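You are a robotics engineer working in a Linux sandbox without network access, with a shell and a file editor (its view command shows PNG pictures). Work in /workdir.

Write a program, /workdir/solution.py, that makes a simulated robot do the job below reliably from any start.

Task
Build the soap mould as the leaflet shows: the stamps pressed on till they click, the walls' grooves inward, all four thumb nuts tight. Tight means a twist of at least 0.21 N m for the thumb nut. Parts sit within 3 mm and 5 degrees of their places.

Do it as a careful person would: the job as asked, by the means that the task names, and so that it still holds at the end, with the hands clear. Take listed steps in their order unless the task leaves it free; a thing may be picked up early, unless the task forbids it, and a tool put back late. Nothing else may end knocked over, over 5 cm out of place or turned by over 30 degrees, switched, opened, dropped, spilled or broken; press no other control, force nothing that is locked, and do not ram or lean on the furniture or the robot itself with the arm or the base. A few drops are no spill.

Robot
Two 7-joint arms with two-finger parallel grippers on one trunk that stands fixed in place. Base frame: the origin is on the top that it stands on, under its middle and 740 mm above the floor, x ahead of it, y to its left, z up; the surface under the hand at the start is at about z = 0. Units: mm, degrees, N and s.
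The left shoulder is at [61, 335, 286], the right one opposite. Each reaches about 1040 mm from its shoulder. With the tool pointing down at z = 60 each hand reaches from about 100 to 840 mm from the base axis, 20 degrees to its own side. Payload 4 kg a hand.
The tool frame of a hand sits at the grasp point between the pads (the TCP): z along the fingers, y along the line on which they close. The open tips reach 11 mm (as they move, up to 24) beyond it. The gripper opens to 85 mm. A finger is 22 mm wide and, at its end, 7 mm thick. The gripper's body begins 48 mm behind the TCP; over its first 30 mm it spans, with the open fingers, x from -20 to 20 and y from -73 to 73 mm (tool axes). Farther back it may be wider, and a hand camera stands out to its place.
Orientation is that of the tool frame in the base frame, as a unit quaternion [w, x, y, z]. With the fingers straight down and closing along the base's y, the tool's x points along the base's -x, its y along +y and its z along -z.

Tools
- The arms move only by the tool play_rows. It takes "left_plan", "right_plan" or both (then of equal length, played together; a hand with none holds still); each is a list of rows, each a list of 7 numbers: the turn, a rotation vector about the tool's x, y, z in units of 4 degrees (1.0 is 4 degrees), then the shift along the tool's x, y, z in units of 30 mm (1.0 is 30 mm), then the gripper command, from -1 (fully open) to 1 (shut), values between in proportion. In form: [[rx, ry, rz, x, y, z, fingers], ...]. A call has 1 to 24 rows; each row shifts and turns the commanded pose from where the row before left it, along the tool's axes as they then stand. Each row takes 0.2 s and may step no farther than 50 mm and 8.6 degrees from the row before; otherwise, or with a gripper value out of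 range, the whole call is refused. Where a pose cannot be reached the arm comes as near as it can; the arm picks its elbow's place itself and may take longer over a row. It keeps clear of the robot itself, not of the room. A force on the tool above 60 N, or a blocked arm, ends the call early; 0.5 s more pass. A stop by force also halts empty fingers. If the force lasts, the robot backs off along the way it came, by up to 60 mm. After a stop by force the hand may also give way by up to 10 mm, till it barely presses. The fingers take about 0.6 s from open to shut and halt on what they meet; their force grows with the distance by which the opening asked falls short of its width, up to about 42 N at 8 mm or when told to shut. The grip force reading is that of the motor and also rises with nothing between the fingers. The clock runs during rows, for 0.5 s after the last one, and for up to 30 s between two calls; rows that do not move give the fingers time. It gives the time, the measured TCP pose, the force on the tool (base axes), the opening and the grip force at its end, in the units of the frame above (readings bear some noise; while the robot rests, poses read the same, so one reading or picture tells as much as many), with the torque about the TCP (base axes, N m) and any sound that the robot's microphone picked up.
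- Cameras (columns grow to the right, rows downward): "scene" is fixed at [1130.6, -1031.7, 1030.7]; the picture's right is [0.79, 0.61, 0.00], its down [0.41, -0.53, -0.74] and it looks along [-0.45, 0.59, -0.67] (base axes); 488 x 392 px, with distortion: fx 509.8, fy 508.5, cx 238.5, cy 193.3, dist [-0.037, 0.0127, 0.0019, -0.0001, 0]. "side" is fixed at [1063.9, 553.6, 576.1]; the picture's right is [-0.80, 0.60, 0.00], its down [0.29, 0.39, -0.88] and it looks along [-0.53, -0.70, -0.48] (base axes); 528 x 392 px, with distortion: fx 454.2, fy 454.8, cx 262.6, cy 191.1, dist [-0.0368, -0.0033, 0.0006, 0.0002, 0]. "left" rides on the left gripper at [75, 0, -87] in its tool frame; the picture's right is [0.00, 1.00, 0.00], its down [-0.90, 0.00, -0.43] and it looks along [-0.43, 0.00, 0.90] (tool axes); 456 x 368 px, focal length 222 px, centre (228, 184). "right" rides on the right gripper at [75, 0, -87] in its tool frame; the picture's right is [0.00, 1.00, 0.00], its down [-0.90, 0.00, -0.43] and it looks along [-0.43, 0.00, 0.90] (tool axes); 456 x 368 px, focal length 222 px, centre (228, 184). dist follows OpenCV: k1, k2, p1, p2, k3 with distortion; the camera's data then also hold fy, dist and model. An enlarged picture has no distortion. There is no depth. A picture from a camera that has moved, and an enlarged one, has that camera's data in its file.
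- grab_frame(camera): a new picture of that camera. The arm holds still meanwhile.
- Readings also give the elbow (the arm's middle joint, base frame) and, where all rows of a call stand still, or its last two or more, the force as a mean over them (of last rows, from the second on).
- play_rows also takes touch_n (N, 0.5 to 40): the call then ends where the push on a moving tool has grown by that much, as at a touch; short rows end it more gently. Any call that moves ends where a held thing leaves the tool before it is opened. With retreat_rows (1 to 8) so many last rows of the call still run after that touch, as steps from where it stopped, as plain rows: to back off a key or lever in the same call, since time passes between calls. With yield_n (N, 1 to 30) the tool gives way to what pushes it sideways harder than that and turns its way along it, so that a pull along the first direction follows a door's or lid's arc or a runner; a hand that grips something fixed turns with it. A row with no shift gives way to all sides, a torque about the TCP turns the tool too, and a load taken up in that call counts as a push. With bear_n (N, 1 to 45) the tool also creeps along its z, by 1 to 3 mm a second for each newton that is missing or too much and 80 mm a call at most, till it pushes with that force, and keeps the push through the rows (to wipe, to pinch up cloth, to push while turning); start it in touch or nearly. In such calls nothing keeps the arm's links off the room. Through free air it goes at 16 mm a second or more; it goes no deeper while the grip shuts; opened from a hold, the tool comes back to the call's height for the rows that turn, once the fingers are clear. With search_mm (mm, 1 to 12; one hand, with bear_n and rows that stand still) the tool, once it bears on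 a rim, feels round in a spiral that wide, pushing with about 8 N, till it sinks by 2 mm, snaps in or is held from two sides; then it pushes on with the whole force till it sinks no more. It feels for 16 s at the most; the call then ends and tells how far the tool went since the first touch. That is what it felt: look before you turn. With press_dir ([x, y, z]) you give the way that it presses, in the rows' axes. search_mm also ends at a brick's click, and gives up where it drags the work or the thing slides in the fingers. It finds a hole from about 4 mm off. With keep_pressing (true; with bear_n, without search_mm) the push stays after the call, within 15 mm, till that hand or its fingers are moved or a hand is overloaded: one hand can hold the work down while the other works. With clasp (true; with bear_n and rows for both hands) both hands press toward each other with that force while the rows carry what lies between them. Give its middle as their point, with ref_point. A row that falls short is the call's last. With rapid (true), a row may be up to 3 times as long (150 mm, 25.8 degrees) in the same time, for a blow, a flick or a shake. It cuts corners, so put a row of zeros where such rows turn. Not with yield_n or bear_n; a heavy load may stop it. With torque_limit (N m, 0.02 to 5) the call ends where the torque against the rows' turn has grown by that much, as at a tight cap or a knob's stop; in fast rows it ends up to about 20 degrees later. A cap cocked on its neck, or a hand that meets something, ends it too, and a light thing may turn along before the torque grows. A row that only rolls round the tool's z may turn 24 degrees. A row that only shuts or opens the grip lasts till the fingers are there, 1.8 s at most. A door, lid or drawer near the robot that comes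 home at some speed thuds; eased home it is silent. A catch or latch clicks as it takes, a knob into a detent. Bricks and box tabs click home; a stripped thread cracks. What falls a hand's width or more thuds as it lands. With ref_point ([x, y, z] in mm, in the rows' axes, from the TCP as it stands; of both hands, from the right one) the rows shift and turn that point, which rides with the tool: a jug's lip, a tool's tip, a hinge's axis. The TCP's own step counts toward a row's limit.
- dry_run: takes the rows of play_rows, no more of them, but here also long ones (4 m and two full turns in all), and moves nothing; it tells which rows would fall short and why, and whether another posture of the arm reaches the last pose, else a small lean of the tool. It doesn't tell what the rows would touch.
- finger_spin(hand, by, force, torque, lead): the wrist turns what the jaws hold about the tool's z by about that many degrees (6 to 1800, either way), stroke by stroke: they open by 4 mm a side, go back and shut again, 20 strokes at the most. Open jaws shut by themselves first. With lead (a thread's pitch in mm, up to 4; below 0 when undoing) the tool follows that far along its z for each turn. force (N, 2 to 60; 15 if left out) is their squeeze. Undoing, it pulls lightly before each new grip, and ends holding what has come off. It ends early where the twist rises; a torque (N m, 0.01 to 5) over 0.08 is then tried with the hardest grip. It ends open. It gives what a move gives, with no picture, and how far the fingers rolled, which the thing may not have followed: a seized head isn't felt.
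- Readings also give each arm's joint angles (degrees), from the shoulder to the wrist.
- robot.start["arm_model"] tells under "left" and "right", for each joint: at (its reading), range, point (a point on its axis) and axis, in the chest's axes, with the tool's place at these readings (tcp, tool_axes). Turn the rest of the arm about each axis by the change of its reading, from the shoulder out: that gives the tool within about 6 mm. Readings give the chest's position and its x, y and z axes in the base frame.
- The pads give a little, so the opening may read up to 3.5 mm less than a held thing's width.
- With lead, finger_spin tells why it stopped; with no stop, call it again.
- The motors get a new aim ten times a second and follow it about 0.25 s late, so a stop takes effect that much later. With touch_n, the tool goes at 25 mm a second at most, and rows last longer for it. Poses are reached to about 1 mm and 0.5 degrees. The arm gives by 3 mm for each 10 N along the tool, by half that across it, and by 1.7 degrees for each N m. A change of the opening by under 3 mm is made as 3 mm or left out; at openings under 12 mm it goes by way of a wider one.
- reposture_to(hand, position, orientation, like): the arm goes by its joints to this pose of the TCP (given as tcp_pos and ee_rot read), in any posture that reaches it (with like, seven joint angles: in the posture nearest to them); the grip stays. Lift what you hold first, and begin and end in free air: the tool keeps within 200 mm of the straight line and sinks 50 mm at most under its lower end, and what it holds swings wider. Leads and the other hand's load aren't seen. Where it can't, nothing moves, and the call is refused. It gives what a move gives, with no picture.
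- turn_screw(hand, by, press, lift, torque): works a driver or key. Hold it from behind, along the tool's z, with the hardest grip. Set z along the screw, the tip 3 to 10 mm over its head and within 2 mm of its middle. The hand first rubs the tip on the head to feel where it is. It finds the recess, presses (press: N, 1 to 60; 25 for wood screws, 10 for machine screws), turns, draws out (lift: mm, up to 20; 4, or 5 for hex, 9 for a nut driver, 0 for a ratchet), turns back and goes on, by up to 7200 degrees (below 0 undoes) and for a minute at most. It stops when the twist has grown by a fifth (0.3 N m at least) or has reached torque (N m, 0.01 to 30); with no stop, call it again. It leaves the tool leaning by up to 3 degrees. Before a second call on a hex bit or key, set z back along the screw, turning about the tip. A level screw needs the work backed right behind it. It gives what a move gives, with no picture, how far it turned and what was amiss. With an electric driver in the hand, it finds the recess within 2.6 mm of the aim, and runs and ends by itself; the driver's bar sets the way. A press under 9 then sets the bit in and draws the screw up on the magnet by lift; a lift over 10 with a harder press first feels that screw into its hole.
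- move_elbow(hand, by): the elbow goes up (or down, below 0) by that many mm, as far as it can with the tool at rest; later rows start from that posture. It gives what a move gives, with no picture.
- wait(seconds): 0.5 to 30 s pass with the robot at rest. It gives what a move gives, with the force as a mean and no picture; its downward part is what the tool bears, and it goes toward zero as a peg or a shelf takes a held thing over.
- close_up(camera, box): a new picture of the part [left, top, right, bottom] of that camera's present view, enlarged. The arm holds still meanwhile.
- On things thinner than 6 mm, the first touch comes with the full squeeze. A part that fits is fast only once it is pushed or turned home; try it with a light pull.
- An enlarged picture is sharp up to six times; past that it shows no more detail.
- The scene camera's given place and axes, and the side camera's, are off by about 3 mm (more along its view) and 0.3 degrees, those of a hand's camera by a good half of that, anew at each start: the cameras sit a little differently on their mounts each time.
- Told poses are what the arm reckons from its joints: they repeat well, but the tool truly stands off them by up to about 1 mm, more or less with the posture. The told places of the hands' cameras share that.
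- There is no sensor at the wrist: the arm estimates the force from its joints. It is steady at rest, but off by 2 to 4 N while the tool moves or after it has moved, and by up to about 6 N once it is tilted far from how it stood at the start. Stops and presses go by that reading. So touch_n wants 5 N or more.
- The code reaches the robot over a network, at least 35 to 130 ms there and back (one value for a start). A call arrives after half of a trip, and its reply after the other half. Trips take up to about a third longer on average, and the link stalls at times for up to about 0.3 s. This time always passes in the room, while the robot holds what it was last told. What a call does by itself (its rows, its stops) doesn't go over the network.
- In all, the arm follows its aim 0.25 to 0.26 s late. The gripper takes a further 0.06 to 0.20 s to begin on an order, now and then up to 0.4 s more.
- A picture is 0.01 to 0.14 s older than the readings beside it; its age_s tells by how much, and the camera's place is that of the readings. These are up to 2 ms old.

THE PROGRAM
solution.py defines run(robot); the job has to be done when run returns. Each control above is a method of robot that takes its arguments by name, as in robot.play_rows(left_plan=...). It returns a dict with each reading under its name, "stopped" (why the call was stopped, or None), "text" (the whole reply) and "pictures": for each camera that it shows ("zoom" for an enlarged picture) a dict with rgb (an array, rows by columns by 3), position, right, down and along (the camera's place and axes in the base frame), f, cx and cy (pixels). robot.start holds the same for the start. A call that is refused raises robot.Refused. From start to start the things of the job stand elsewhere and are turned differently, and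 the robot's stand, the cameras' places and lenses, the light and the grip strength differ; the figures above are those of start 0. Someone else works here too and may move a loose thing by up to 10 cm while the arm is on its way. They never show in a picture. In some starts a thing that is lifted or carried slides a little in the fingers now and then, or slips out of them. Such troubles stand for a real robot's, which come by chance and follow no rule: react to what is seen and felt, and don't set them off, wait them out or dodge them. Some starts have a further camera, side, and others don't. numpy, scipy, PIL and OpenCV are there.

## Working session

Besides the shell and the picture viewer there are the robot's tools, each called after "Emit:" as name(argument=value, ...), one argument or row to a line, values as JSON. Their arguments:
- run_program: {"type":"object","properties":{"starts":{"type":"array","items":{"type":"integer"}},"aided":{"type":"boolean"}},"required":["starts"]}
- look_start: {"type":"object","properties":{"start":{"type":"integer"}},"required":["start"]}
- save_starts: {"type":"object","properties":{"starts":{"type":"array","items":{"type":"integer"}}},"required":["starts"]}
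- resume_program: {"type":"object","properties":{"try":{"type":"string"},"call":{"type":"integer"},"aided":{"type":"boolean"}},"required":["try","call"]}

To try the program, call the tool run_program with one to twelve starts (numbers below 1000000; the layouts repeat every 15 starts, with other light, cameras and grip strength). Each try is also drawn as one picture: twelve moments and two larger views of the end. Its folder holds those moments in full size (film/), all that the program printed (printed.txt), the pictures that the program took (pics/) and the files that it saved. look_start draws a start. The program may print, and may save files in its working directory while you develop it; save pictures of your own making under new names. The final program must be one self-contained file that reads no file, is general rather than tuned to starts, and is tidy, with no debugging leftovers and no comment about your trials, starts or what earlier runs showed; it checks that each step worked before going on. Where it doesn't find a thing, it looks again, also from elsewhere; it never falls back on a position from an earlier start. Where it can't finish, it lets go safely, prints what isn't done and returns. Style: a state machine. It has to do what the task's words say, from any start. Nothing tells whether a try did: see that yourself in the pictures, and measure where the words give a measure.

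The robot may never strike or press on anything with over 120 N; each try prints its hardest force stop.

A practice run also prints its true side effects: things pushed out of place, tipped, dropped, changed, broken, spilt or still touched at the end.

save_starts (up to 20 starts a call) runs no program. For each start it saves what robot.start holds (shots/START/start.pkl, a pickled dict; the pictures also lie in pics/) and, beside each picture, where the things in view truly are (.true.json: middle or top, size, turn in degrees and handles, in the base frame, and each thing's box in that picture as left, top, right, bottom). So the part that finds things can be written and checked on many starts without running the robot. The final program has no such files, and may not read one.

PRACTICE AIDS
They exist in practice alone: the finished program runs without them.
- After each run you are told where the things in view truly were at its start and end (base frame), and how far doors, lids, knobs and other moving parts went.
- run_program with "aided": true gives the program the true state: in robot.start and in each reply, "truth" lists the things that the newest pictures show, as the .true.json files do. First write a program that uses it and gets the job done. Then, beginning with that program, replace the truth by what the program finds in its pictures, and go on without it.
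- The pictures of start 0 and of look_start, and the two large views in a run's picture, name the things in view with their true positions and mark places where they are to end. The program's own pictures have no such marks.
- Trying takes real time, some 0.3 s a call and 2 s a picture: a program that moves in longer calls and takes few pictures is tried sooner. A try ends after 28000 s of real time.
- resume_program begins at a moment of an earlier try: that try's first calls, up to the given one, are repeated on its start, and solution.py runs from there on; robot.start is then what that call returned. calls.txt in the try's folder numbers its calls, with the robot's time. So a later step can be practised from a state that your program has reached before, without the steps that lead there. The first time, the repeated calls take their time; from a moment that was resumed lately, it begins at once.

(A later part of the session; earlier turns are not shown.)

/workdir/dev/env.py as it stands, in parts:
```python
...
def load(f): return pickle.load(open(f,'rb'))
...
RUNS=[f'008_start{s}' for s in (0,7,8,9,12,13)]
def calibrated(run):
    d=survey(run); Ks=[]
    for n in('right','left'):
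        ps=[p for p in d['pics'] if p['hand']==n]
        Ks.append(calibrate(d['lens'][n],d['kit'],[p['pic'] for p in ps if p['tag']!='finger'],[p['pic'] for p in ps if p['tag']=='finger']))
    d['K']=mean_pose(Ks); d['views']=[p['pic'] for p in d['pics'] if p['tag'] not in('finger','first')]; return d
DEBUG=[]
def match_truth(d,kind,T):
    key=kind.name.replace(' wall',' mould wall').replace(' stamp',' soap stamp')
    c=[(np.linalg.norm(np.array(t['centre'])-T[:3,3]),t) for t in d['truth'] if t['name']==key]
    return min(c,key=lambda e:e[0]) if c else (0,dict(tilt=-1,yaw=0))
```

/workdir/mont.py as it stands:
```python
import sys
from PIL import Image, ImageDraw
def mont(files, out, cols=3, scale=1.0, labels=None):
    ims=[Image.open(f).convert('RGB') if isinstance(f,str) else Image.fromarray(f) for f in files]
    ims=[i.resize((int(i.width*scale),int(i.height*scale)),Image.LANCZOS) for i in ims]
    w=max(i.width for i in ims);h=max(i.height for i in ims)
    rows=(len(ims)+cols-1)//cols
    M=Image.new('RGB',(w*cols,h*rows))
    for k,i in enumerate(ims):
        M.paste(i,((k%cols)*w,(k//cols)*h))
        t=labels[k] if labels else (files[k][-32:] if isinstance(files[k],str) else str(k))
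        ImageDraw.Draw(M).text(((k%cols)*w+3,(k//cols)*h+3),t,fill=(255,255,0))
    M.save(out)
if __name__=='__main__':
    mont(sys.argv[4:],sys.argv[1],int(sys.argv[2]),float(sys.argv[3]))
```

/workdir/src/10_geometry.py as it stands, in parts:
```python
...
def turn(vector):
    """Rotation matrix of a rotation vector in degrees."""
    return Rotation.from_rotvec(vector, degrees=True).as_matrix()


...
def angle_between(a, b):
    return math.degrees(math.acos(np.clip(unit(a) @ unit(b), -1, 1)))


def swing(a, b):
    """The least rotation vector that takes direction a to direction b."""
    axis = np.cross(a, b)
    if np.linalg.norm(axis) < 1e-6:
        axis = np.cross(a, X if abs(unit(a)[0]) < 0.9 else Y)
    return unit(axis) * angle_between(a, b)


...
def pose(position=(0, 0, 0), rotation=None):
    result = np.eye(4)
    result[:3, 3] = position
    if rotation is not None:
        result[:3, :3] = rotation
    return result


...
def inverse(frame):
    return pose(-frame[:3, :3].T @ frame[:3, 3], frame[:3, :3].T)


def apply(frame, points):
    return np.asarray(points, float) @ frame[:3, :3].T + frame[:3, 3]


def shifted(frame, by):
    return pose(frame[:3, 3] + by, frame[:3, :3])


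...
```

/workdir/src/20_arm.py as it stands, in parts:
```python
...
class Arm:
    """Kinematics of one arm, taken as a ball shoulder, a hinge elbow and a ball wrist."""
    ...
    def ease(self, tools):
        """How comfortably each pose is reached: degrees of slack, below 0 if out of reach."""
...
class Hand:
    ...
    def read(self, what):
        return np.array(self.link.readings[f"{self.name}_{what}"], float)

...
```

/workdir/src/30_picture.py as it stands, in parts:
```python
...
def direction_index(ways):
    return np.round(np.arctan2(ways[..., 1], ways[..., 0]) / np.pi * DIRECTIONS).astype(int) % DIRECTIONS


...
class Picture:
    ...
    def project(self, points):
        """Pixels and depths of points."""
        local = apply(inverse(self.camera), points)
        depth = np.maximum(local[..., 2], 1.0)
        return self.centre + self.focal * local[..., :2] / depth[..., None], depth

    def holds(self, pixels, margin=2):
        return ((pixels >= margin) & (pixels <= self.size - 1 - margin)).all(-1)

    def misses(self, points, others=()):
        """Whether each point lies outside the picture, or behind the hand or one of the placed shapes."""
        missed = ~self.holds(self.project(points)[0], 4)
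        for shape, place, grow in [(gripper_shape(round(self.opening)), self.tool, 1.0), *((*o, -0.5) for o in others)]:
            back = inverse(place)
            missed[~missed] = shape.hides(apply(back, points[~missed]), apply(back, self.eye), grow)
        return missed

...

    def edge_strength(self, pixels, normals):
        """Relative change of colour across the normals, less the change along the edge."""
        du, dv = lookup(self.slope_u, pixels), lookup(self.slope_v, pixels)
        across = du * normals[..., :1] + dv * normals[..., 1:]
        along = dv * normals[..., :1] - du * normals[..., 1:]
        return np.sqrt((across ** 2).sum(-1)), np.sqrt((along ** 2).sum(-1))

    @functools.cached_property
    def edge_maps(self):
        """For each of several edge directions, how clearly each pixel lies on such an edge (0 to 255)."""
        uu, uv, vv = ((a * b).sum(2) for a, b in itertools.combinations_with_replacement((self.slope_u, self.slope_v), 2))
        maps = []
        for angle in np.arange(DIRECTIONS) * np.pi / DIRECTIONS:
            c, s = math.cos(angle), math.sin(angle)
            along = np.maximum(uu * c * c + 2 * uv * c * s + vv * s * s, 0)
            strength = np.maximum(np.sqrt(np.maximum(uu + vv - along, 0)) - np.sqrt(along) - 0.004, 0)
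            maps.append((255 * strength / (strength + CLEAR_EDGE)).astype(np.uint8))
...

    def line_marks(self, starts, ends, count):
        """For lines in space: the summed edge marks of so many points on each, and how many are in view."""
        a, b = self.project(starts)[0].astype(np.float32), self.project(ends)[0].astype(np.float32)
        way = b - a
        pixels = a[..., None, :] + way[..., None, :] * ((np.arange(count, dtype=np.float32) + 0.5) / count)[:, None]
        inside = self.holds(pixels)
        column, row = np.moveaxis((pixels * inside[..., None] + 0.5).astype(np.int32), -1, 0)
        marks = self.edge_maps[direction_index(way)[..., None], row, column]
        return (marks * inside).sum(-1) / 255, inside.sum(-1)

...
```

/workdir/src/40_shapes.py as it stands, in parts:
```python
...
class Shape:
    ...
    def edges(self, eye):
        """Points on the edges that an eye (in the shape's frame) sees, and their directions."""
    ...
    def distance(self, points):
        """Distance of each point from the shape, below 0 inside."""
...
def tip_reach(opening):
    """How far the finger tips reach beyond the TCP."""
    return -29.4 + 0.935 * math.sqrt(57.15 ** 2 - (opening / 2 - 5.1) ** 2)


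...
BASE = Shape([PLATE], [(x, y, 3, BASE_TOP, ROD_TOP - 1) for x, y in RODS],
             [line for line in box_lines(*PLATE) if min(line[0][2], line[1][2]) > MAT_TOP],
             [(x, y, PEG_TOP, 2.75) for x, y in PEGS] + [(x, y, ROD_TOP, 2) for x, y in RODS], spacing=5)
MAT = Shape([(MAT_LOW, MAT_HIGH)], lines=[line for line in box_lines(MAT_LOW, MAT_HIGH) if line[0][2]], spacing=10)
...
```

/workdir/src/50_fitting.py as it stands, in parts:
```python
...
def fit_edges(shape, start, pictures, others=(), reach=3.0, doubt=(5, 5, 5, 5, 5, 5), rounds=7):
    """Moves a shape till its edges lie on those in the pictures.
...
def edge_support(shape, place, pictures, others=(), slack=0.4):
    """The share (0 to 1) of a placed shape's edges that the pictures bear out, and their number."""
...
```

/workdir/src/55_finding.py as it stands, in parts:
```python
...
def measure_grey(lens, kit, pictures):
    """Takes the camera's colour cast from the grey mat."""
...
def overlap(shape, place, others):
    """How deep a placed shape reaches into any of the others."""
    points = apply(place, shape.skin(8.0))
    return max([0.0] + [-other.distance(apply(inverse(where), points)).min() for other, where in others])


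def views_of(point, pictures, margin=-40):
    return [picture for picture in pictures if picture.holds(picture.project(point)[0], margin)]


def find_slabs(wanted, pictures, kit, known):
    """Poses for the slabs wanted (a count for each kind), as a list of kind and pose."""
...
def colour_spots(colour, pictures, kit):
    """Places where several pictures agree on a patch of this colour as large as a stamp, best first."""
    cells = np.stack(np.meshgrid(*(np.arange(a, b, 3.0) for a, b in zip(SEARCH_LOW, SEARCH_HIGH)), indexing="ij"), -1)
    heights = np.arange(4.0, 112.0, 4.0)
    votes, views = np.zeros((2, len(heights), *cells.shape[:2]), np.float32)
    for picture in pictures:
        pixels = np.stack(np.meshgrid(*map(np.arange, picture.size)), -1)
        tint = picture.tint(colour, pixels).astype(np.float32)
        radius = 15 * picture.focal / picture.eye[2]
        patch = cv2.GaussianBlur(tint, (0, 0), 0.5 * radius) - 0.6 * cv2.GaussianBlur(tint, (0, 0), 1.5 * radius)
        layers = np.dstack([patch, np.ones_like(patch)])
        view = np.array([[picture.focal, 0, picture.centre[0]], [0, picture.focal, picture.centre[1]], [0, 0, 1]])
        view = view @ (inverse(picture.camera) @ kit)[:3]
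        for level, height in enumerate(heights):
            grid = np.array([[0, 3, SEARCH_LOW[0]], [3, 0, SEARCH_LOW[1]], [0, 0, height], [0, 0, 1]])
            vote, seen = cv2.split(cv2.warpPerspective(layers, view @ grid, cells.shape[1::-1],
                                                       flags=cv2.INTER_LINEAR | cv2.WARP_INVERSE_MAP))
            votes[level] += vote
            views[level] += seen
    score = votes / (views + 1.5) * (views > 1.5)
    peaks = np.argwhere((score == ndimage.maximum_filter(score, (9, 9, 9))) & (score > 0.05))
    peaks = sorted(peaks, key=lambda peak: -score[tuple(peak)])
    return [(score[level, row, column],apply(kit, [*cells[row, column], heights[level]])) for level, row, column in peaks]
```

```bash
cd /workdir; python3 - <<'E'
s=open('src/55_finding.py').read()
s=s.replace("return [(score[level, row, column],apply(kit, [*cells[row, column], heights[level]])) for level, row, column in peaks]","return [apply(kit, [*cells[row, column], heights[level]]) for level, row, column in peaks]")
s+='''

def spread_directions(count):
    z = 1 - 2 * np.arange(count) / (count - 1)
    angles = np.arange(count) * np.pi * (3 - math.sqrt(5))
    return np.column_stack([np.sqrt(1 - z ** 2) * np.cos(angles), np.sqrt(1 - z ** 2) * np.sin(angles), z])


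def round_guesses(shape, middle, pictures, others):
    """The likeliest few poses of a round part near a point."""
    shifts = np.stack(np.meshgrid(*[np.arange(-3, 3.1, 1.5)] * 2, np.arange(-6, 6.1, 2.0)), -1).reshape(-1, 3)
    pictures = [picture for picture in pictures if not picture.misses(middle[None], others)[0]]
    moves = [picture.project(middle + shifts)[0] - picture.project(middle)[0] for picture in pictures]
    guesses = []
    for axis in spread_directions(140):
        place = pose(middle, turn(swing(Z, axis)))
        marks, count = np.zeros(len(shifts)), 10
        for picture, move in zip(pictures, moves):
            points, tangents = shape.edges(apply(inverse(place), picture.eye))
            pixels, ahead = picture.project(apply(place, [points[::2], points[::2] + 0.1 * tangents[::2]]))[0]
            marks += picture.marks(pixels + move[:, None], ahead - pixels).sum(1)
            count += len(pixels)
        guesses.append((marks.max() / count, shifted(place, shifts[marks.argmax()])))
    kept = []
    for _, place in sorted(guesses, key=lambda guess: -guess[0]):
        if len(kept) < 4 and all(angle_between(place[:3, 2], other[:3, 2]) > 25 for other in kept):
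            kept.append(place)
    return kept


def fit_round(kind, guess, pictures, others, reach=2.5):
    """Fits a stamp or nut to the pictures either way up. Gives its edge support and pose."""
    places = [fit_edges(kind.shape, guess @ flip, pictures, others, reach, (4, 4, 4, 15, 15, 0.1), rounds=6)
              for flip in HALF_TURNS[:2]]
    return max(((edge_support(kind.shape, place, pictures, others)[0], place) for place in places), key=lambda fit: fit[0])


def find_rounds(wanted, pictures, kit, known):
    """Poses for the stamps and nuts wanted (a count for each kind), as a list of kind and pose."""
    found = []
    for colour in dict.fromkeys(kind.colour for kind in wanted):
        kinds = [kind for kind in (*STAMPS, NUTS) if kind.colour == colour]
        missing = sum(wanted.get(kind, 0) for kind in kinds)
        for middle in colour_spots(colour, pictures, kit)[:missing + 8]:
            others = [*known, *((kind.shape, place) for kind, place in found)]
            if not missing or any(shape.distance(apply(inverse(place), middle)) < 1 for shape, place in others):
                continue
            views = views_of(middle, pictures, 5)
            fits = [(*fit_round(kind, guess, views, others), kind)
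                    for kind in kinds for guess in round_guesses(kind.shape, middle, views, others)[:2]]
            support, place, kind = max(fits, key=lambda fit: fit[0])
            DEBUG.append((kind.name, support, place, [round(f[0], 2) for f in fits], len(views), overlap(kind.shape, place, others)))
            if support > 0.6:
                found.append((kind, place))
                missing -= 1
    return found
'''
open('src/55_finding.py','w').write(s)
s=open('src/30_picture.py').read()
a=s.index('    def line_marks'); b=s.index('    @functools.cached_property\n    def chroma')
s=s[:a]+'''    def marks(self, pixels, ways):
        """How clearly (0 to 1) each pixel lies on an edge that runs the given way."""
        inside = self.holds(pixels)
        column, row = np.moveaxis((pixels * inside[..., None] + 0.5).astype(np.int32), -1, 0)
        return self.edge_maps[direction_index(ways), row, column] * inside / np.float32(255)

    def line_marks(self, starts, ends, count):
        """For lines in space: the summed edge marks of so many points on each, and how many are in view."""
        a, b = (self.project(points)[0].astype(np.float32)[..., None, :] for points in (starts, ends))
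        pixels = a + (b - a) * ((np.arange(count, dtype=np.float32) + 0.5) / count)[:, None]
        return self.marks(pixels, b - a).sum(-1), self.holds(pixels).sum(-1)

'''+s[b:]
s=s.replace("return ((pixels >= margin) & (pixels <= self.size - 1 - margin)).all(-1)","""inside = (pixels >= margin) & (pixels <= self.size - 1 - margin)
        return inside[..., 0] & inside[..., 1]""")
open('src/30_picture.py','w').write(s)
E
cat > /tmp/a.py <<'E'
exec(open('/workdir/dev/env.py').read())
for r in RUNS:
    d=calibrated(r); K=d['K']
    for n,l in d['lens'].items(): measure_grey(l,K,[p for p in d['views'] if p.lens is l])
    known=[(BASE,K),(MAT,K)]
    t=time.time(); F=find_slabs({k:len(k.seats) for k in SLABS},d['views'],K,known); t1=time.time(); DEBUG.clear()
    known+=[(k.shape,T) for k,T in F]
    G=find_rounds({k:len(k.seats) for k in STAMPS+[NUTS]},d['views'],K,known)
    print(r,len(F),'maxerr',round(max(match_truth(d,k,T)[0] for k,T in F),1),len(G),round(t1-t),round(time.time()-t1))
    kinds={k.name:k for k in STAMPS+[NUTS]}
    for name,sup,T,al,nv,ov in DEBUG:
        e,tt=match_truth(d,kinds[name],T); print(f"   {name[:5]} {sup:.2f} err {e:.1f} tilt {angle_between(T[:3,2],Z):.0f}/{tt['tilt']} z {T[2,3]:.0f} v{nv} ov {ov:.1f}",*al)
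    pickle.dump([(k.name,T) for k,T in F+G],open(f'/tmp/found_{r}.pkl','wb'))
E
timeout 570 python3 -u /tmp/a.py | cut -c1-220
```

```text
008_start0 9 maxerr 2.9 9 16 10
   honey 0.75 err 2.7 tilt 1/0 z 21 v7 ov 0.0 0.74 0.75 0.59 0.62
   honey 0.69 err 1.5 tilt 89/90 z 15 v5 ov 0.0 0.67 0.69 0.44 0.47
   thumb 0.74 err 0.0 tilt 62/-1 z 14 v4 ov 0.0 0.41 0.42 0.74 0.58
   thumb 0.73 err 0.0 tilt 1/-1 z 24 v7 ov 0.0 0.55 0.51 0.73 0.73
   thumb 0.66 err 0.0 tilt 89/-1 z 14 v5 ov 0.0 0.41 0.41 0.66 0.42
   thumb 0.85 err 0.0 tilt 2/-1 z 24 v4 ov 0.0 0.52 0.62 0.82 0.85
   mint  0.75 err 0.6 tilt 37/39 z 14 v5 ov 0.0 0.75 0.66
   mint  0.57 err 3.8 tilt 5/47 z 12 v4 ov 4.4 0.57 0.54
   mint  0.32 err 108.2 tilt 89/39 z 115 v2 ov 0.0 0.32 0.3
   mint  0.37 err 99.9 tilt 101/47 z 111 v3 ov 0.0 0.37 0.23
   mint  0.41 err 90.0 tilt 94/39 z 104 v3 ov 0.0 0.41 0.4
   mint  0.39 err 93.1 tilt 101/47 z 105 v3 ov 0.0 0.39 0.29
   mint  0.39 err 112.8 tilt 93/39 z 112 v3 ov 0.0 0.37 0.39
   mint  0.38 err 112.8 tilt 101/47 z 108 v2 ov 0.0 0.38 0.23
   mint  0.27 err 124.4 tilt 59/47 z 117 v4 ov 0.0 0.27 0.18
   mint  0.19 err 128.1 tilt 125/39 z 114 v4 ov 0.0 0.19 0.12
   laven 0.79 err 1.0 tilt 2/0 z 20 v5 ov 0.2 0.79 0.63
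   laven 0.85 err 0.8 tilt 33/34 z 13 v6 ov 0.0 0.85 0.69
008_start7 9 maxerr 1.2 10 14 8
   honey 0.83 err 1.2 tilt 1/0 z 21 v6 ov 0.0 0.83 0.83 0.67 0.66
   honey 0.79 err 1.7 tilt 2/0 z 21 v6 ov 0.0 0.79 0.58 0.59 0.59
   thumb 0.71 err 0.0 tilt 36/-1 z 12 v5 ov 0.0 0.65 0.55 0.71 0.57
   thumb 0.83 err 0.0 tilt 5/-1 z 23 v4 ov 1.0 0.62 0.65 0.83 0.83
   thumb 0.85 err 0.0 tilt 1/-1 z 24 v6 ov 0.2 0.58 0.63 0.85 0.85
   thumb 0.82 err 0.0 tilt 0/-1 z 23 v4 ov 0.6 0.63 0.63 0.82 0.82
   mint  0.83 err 1.2 tilt 2/0 z 21 v6 ov 0.0 0.83 0.74
   mint  0.86 err 1.2 tilt 1/0 z 7 v5 ov 0.0 0.86 0.69
   laven 0.68 err 1.1 tilt 6/44 z 13 v5 ov 5.5 0.68 0.62
   laven 0.77 err 1.5 tilt 51/49 z 16 v4 ov 0.0 0.62 0.77
008_start8 9 maxerr 1.8 10 16 9
   honey 0.80 err 0.5 tilt 1/0 z 20 v6 ov 0.2 0.8 0.59 0.64 0.67
   thumb 0.79 err 0.0 tilt 2/-1 z 23 v7 ov 1.0 0.51 0.55 0.79 0.79
   honey 0.79 err 1.2 tilt 1/0 z 21 v7 ov 0.0 0.78 0.79 0.6 0.62
   thumb 0.78 err 0.0 tilt 5/-1 z 24 v4 ov 0.0 0.59 0.65 0.78 0.78
   thumb 0.81 err 0.0 tilt 3/-1 z 24 v6 ov 0.3 0.53 0.47 0.81 0.81
   thumb 0.80 err 0.0 tilt 1/-1 z 24 v5 ov 0.0 0.57 0.53 0.8 0.74
   mint  0.79 err 1.3 tilt 1/0 z 20 v6 ov 0.3 0.79 0.61
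   mint  0.84 err 0.9 tilt 1/0 z 20 v5 ov 0.0 0.84 0.84
   laven 0.78 err 1.2 tilt 0/0 z 20 v5 ov 0.0 0.78 0.65
   laven 0.85 err 1.4 tilt 32/32 z 14 v4 ov 0.0 0.7 0.85
008_start9 9 maxerr 2.0 10 16 10
   honey 0.79 err 1.4 tilt 45/44 z 16 v6 ov 0.0 0.65 0.79 0.55 0.51
   honey 0.89 err 1.8 tilt 0/180 z 8 v4 ov 0.0 0.89 0.89 0.6 0.56
   thumb 0.83 err 0.0 tilt 2/-1 z 24 v7 ov 0.2 0.51 0.56 0.83 0.83
   thumb 0.81 err 0.0 tilt 1/-1 z 24 v6 ov 0.0 0.49 0.53 0.81 0.81
   thumb 0.77 err 0.0 tilt 29/-1 z 13 v5 ov 0.0 0.62 0.58 0.77 0.57
   honey 0.33 err 102.1 tilt 80/44 z 106 v3 ov 0.0 0.27 0.33 0.31 0.31
   thumb 0.86 err 0.0 tilt 4/-1 z 25 v6 ov 0.0 0.54 0.47 0.86 0.86
   mint  0.82 err 1.1 tilt 3/0 z 21 v6 ov 0.3 0.82 0.8
   mint  0.82 err 0.7 tilt 1/0 z 21 v6 ov 0.2 0.82 0.65
   laven 0.74 err 1.0 tilt 1/0 z 21 v5 ov 0.1 0.74 0.54
   laven 0.77 err 2.3 tilt 47/45 z 16 v4 ov 0.0 0.68 0.77
008_start12 9 maxerr 1.3 9 16 12
   honey 0.74 err 0.7 tilt 37/36 z 14 v5 ov 0.0 0.74 0.61 0.51 0.57
   honey 0.70 err 1.3 tilt 15/39 z 13 v4 ov 3.7 0.7 0.68 0.59 0.59
   thumb 0.72 err 0.0 tilt 36/-1 z 10 v4 ov 0.0 0.59 0.57 0.72 0.57
   thumb 0.73 err 0.0 tilt 38/-1 z 12 v4 ov 0.0 0.6 0.56 0.73 0.48
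   thumb 0.82 err 0.0 tilt 3/-1 z 22 v6 ov 2.0 0.57 0.56 0.81 0.82
   thumb 0.31 err 0.0 tilt 81/-1 z 77 v3 ov 0.0 0.27 0.27 0.27 0.31
   honey 0.46 err 82.7 tilt 102/36 z 95 v2 ov 0.0 0.46 0.44 0.26 0.31
   thumb 0.55 err 0.0 tilt 93/-1 z 13 v3 ov 0.0 0.44 0.45 0.55 0.43
   honey 0.40 err 113.0 tilt 88/36 z 110 v3 ov 0.0 0.37 0.4 0.35 0.25
   honey 0.38 err 102.8 tilt 89/36 z 102 v2 ov 0.0 0.38 0.24 0.27 0.29
   honey 0.45 err 94.7 tilt 101/39 z 107 v3 ov 0.0 0.45 0.3 0.4 0.23
   honey 0.43 err 126.3 tilt 88/39 z 107 v2 ov 0.0 0.43 0.35 0.32 0.34
   honey 0.45 err 143.1 tilt 102/39 z 106 v3 ov 0.0 0.44 0.45 0.36 0.16
   honey 0.47 err 126.0 tilt 84/36 z 99 v3 ov 0.0 0.47 0.38 0.33 0.32
   mint  0.86 err 1.2 tilt 1/0 z 19 v7 ov 1.5 0.86 0.86
   mint  0.80 err 1.5 tilt 1/0 z 21 v7 ov 0.0 0.8 0.63
   laven 0.74 err 1.9 tilt 4/0 z 21 v5 ov 0.3 0.74 0.74
   laven 0.77 err 1.7 tilt 41/42 z 15 v6 ov 0.0 0.77 0.77
008_start13 9 maxerr 1.9 10 15 8
   honey 0.87 err 1.9 tilt 1/180 z 8 v4 ov 0.0 0.87 0.86 0.6 0.61
   thumb 0.79 err 0.0 tilt 32/-1 z 13 v4 ov 0.0 0.69 0.71 0.79 0.61
   honey 0.75 err 1.1 tilt 6/0 z 7 v5 ov 0.0 0.75 0.75 0.72 0.67
   thumb 0.79 err 0.0 tilt 2/-1 z 24 v7 ov 0.2 0.48 0.51 0.79 0.78
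   thumb 0.80 err 0.0 tilt 3/-1 z 23 v4 ov 1.0 0.57 0.62 0.8 0.8
   thumb 0.81 err 0.0 tilt 3/-1 z 24 v6 ov 0.3 0.52 0.58 0.81 0.8
   mint  0.82 err 0.8 tilt 2/0 z 20 v6 ov 0.3 0.82 0.76
   mint  0.80 err 0.9 tilt 3/0 z 20 v5 ov 0.8 0.8 0.8
   laven 0.80 err 0.9 tilt 1/0 z 21 v7 ov 0.0 0.8 0.8
   laven 0.78 err 0.9 tilt 2/0 z 6 v4 ov 0.0 0.78 0.73
```

```bash
cd /workdir
cat > /tmp/b.py <<'E'
exec(open('/workdir/dev/env.py').read())
def top_grasp(top,depth,width,yaw=0,x=0): return pose([x,0,top-depth+tip_reach(width)],turn(Z*yaw)@np.diag([1.,-1,-1]))
for s in range(15):
    st=load(f'/workdir/shots/{s}/start.pkl')
    if s==0: print({n:st['arm_model'][n]['range'] for n in('left','right')}); 
    th={}
    for f in glob.glob(f'/workdir/shots/{s}/**/*.true.json',recursive=True):
        j=json.load(open(f)); j=j['things'] if isinstance(j,dict) and 'things' in j else j
        for t in j: th[(t['name'],tuple(t.get('centre',t.get('top'))))]=t
    th=list(th.values())
    b=[t for t in th if 'base' in t['name']][0]; K=pose(np.array(b['centre'])*[1,1,0],turn(Z*(b['yaw']-90)))
    if s==0: print({t['name'] for t in th})
    out=f"{s:2d} {K[0,3]:.0f},{K[1,3]:.0f},{b['yaw']-90:3d} "
    for t in th:
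        if 'leaf' in t['name']: out+=f" leaf {np.round(apply(inverse(K),t['centre']))} {t['size']} {t['yaw']-b['yaw']} "
    for n in('left','right'):
        A=Arm(n,st); out+=f' | {n[0]}'
        for k in [STAMPS[0],STAMPS[2]]+SLABS+[NUTS]:
            yaws=range(0,360,30) if k.is_round else (0,180)
            out+=' '+'/'.join(f"{A.ease(np.array([K@S@top_grasp(k.shape.high[2],12,20,y) for y in yaws])).max():.0f}" for S in k.seats)
    print(out)
E
timeout 100 python3 -u /tmp/b.py
```

```text
{'left': [[-175.0, 175.0], [-126.0, 126.0], [-175.0, 175.0], [2.0, 145.0], [-175.0, 175.0], [-117.0, 117.0], [-175.0, 175.0]], 'right': [[-175.0, 175.0], [-126.0, 126.0], [-175.0, 175.0], [2.0, 145.0], [-175.0, 175.0], [-117.0, 117.0], [-175.0, 175.0]]}
{'cross divider', 'soap mould base', 'short mould wall', 'long mould wall', 'clamp bar', 'honey soap stamp', 'mint soap stamp', 'lavender soap stamp', 'long divider'}Traceback (most recent call last):
  File "/tmp/b.py", line 13, in <module>
    out=f"{s:2d} {K[0,3]:.0f},{K[1,3]:.0f},{b['yaw']-90:3d} "
                                           ^^^^^^^^^^^^^^^^
ValueError: Unknown format code 'd' for object of type 'float'
```

```bash
cd /workdir; sed -i 's/-90:3d}/-90:3.0f}/' /tmp/b.py; timeout 100 python3 -u /tmp/b.py | tail -15; python3 mont.py v/m.png 5 0.75 $(for s in $(seq 0 14); do ls shots/$s/pics/*scene.png 2>/dev/null || find shots/$s -name '*scene.png'; done)
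```

```text
 0 432,-137, -9  | l 56/59 57/36 34/59 61/36 55 57/52 58/26 48/44/-12/50 | r 21/46 35/34 49/22 46/26 34 38/31 50/25 12/39/42/56
 1 492,32, 10  | l 59/54 41/59 55/44 44/55 56 52/61 42/52 56/30/31/59 | r 50/54 63/61 48/49 52/57 59 57/61 49/56 39/56/50/12
 2 485,6, -1  | l 59/58 43/58 53/44 48/55 59 55/60 47/52 58/33/27/56 | r 45/57 61/59 52/46 54/49 60 59/56 50/48 34/56/56/21
 3 483,-17,  6  | l 63/58 45/56 52/49 49/52 61 57/59 47/48 54/34/17/57 | r 42/59 55/58 54/41 57/48 57 60/54 54/48 32/58/55/33
 4 481,-49, 14  | l 59/60 49/52 51/56 50/47 59 61/56 48/35 48/38/6/58 | r 40/63 48/56 55/36 61/48 52 55/50 59/48 31/48/55/46
 5 469,17, -5  | l 53/55 40/61 55/40 46/58 54 51/58 45/55 56/30/39/57 | r 43/57 62/56 54/47 54/46 59 60/55 50/45 32/55/58/24
 6 483,-39, 15  | l 59/59 48/53 52/55 49/48 59 60/56 46/38 48/37/9/58 | r 41/62 50/58 54/37 60/49 54 56/52 58/49 33/49/54/45
 7 448,-34,-12  | l 57/59 43/58 53/43 49/56 58 55/61 49/53 59/33/30/55 | r 33/63 52/44 60/38 59/36 48 53/44 56/34 23/59/49/47
 8 369,-7, 45  | l 53/30 30/53 43/45 25/61 42 36/48 22/57 54/26/55/25 | r 32/48 32/47 59/24 42/41 40 40/40 44/43 27/28/58/57
 9 413,-35, 50  | l 62/39 41/63 52/56 35/54 53 47/59 32/50 46/37/49/32 | r 36/48 32/52 56/26 41/48 43 42/44 42/50 34/26/54/58
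10 432,-39,-14  | l 55/57 42/60 54/41 48/57 56 53/60 47/54 57/32/34/55 | r 30/59 49/41 58/36 59/32 45 50/41 57/30 20/57/45/49
11 456,-16, 15  | l 62/51 41/59 57/47 42/54 57 52/59 39/50 53/30/30/53 | r 39/62 49/55 56/36 61/46 52 55/50 58/46 30/49/56/46
12 469,-34, -1  | l 63/60 46/56 52/48 50/53 61 58/59 48/49 55/34/18/56 | r 37/62 52/51 57/38 59/42 52 56/48 56/41 27/56/59/44
13 472,55, -6  | l 48/52 36/63 57/35 43/61 50 47/53 42/58 50/27/47/58 | r 49/53 60/61 50/54 49/51 59 56/61 41/49 37/50/56/7
14 407,-69, -7  | l 59/55 42/58 54/44 46/55 57 53/61 44/52 57/31/29/58 | r 23/50 39/35 51/27 51/27 37 41/34 55/26 14/45/41/54
```

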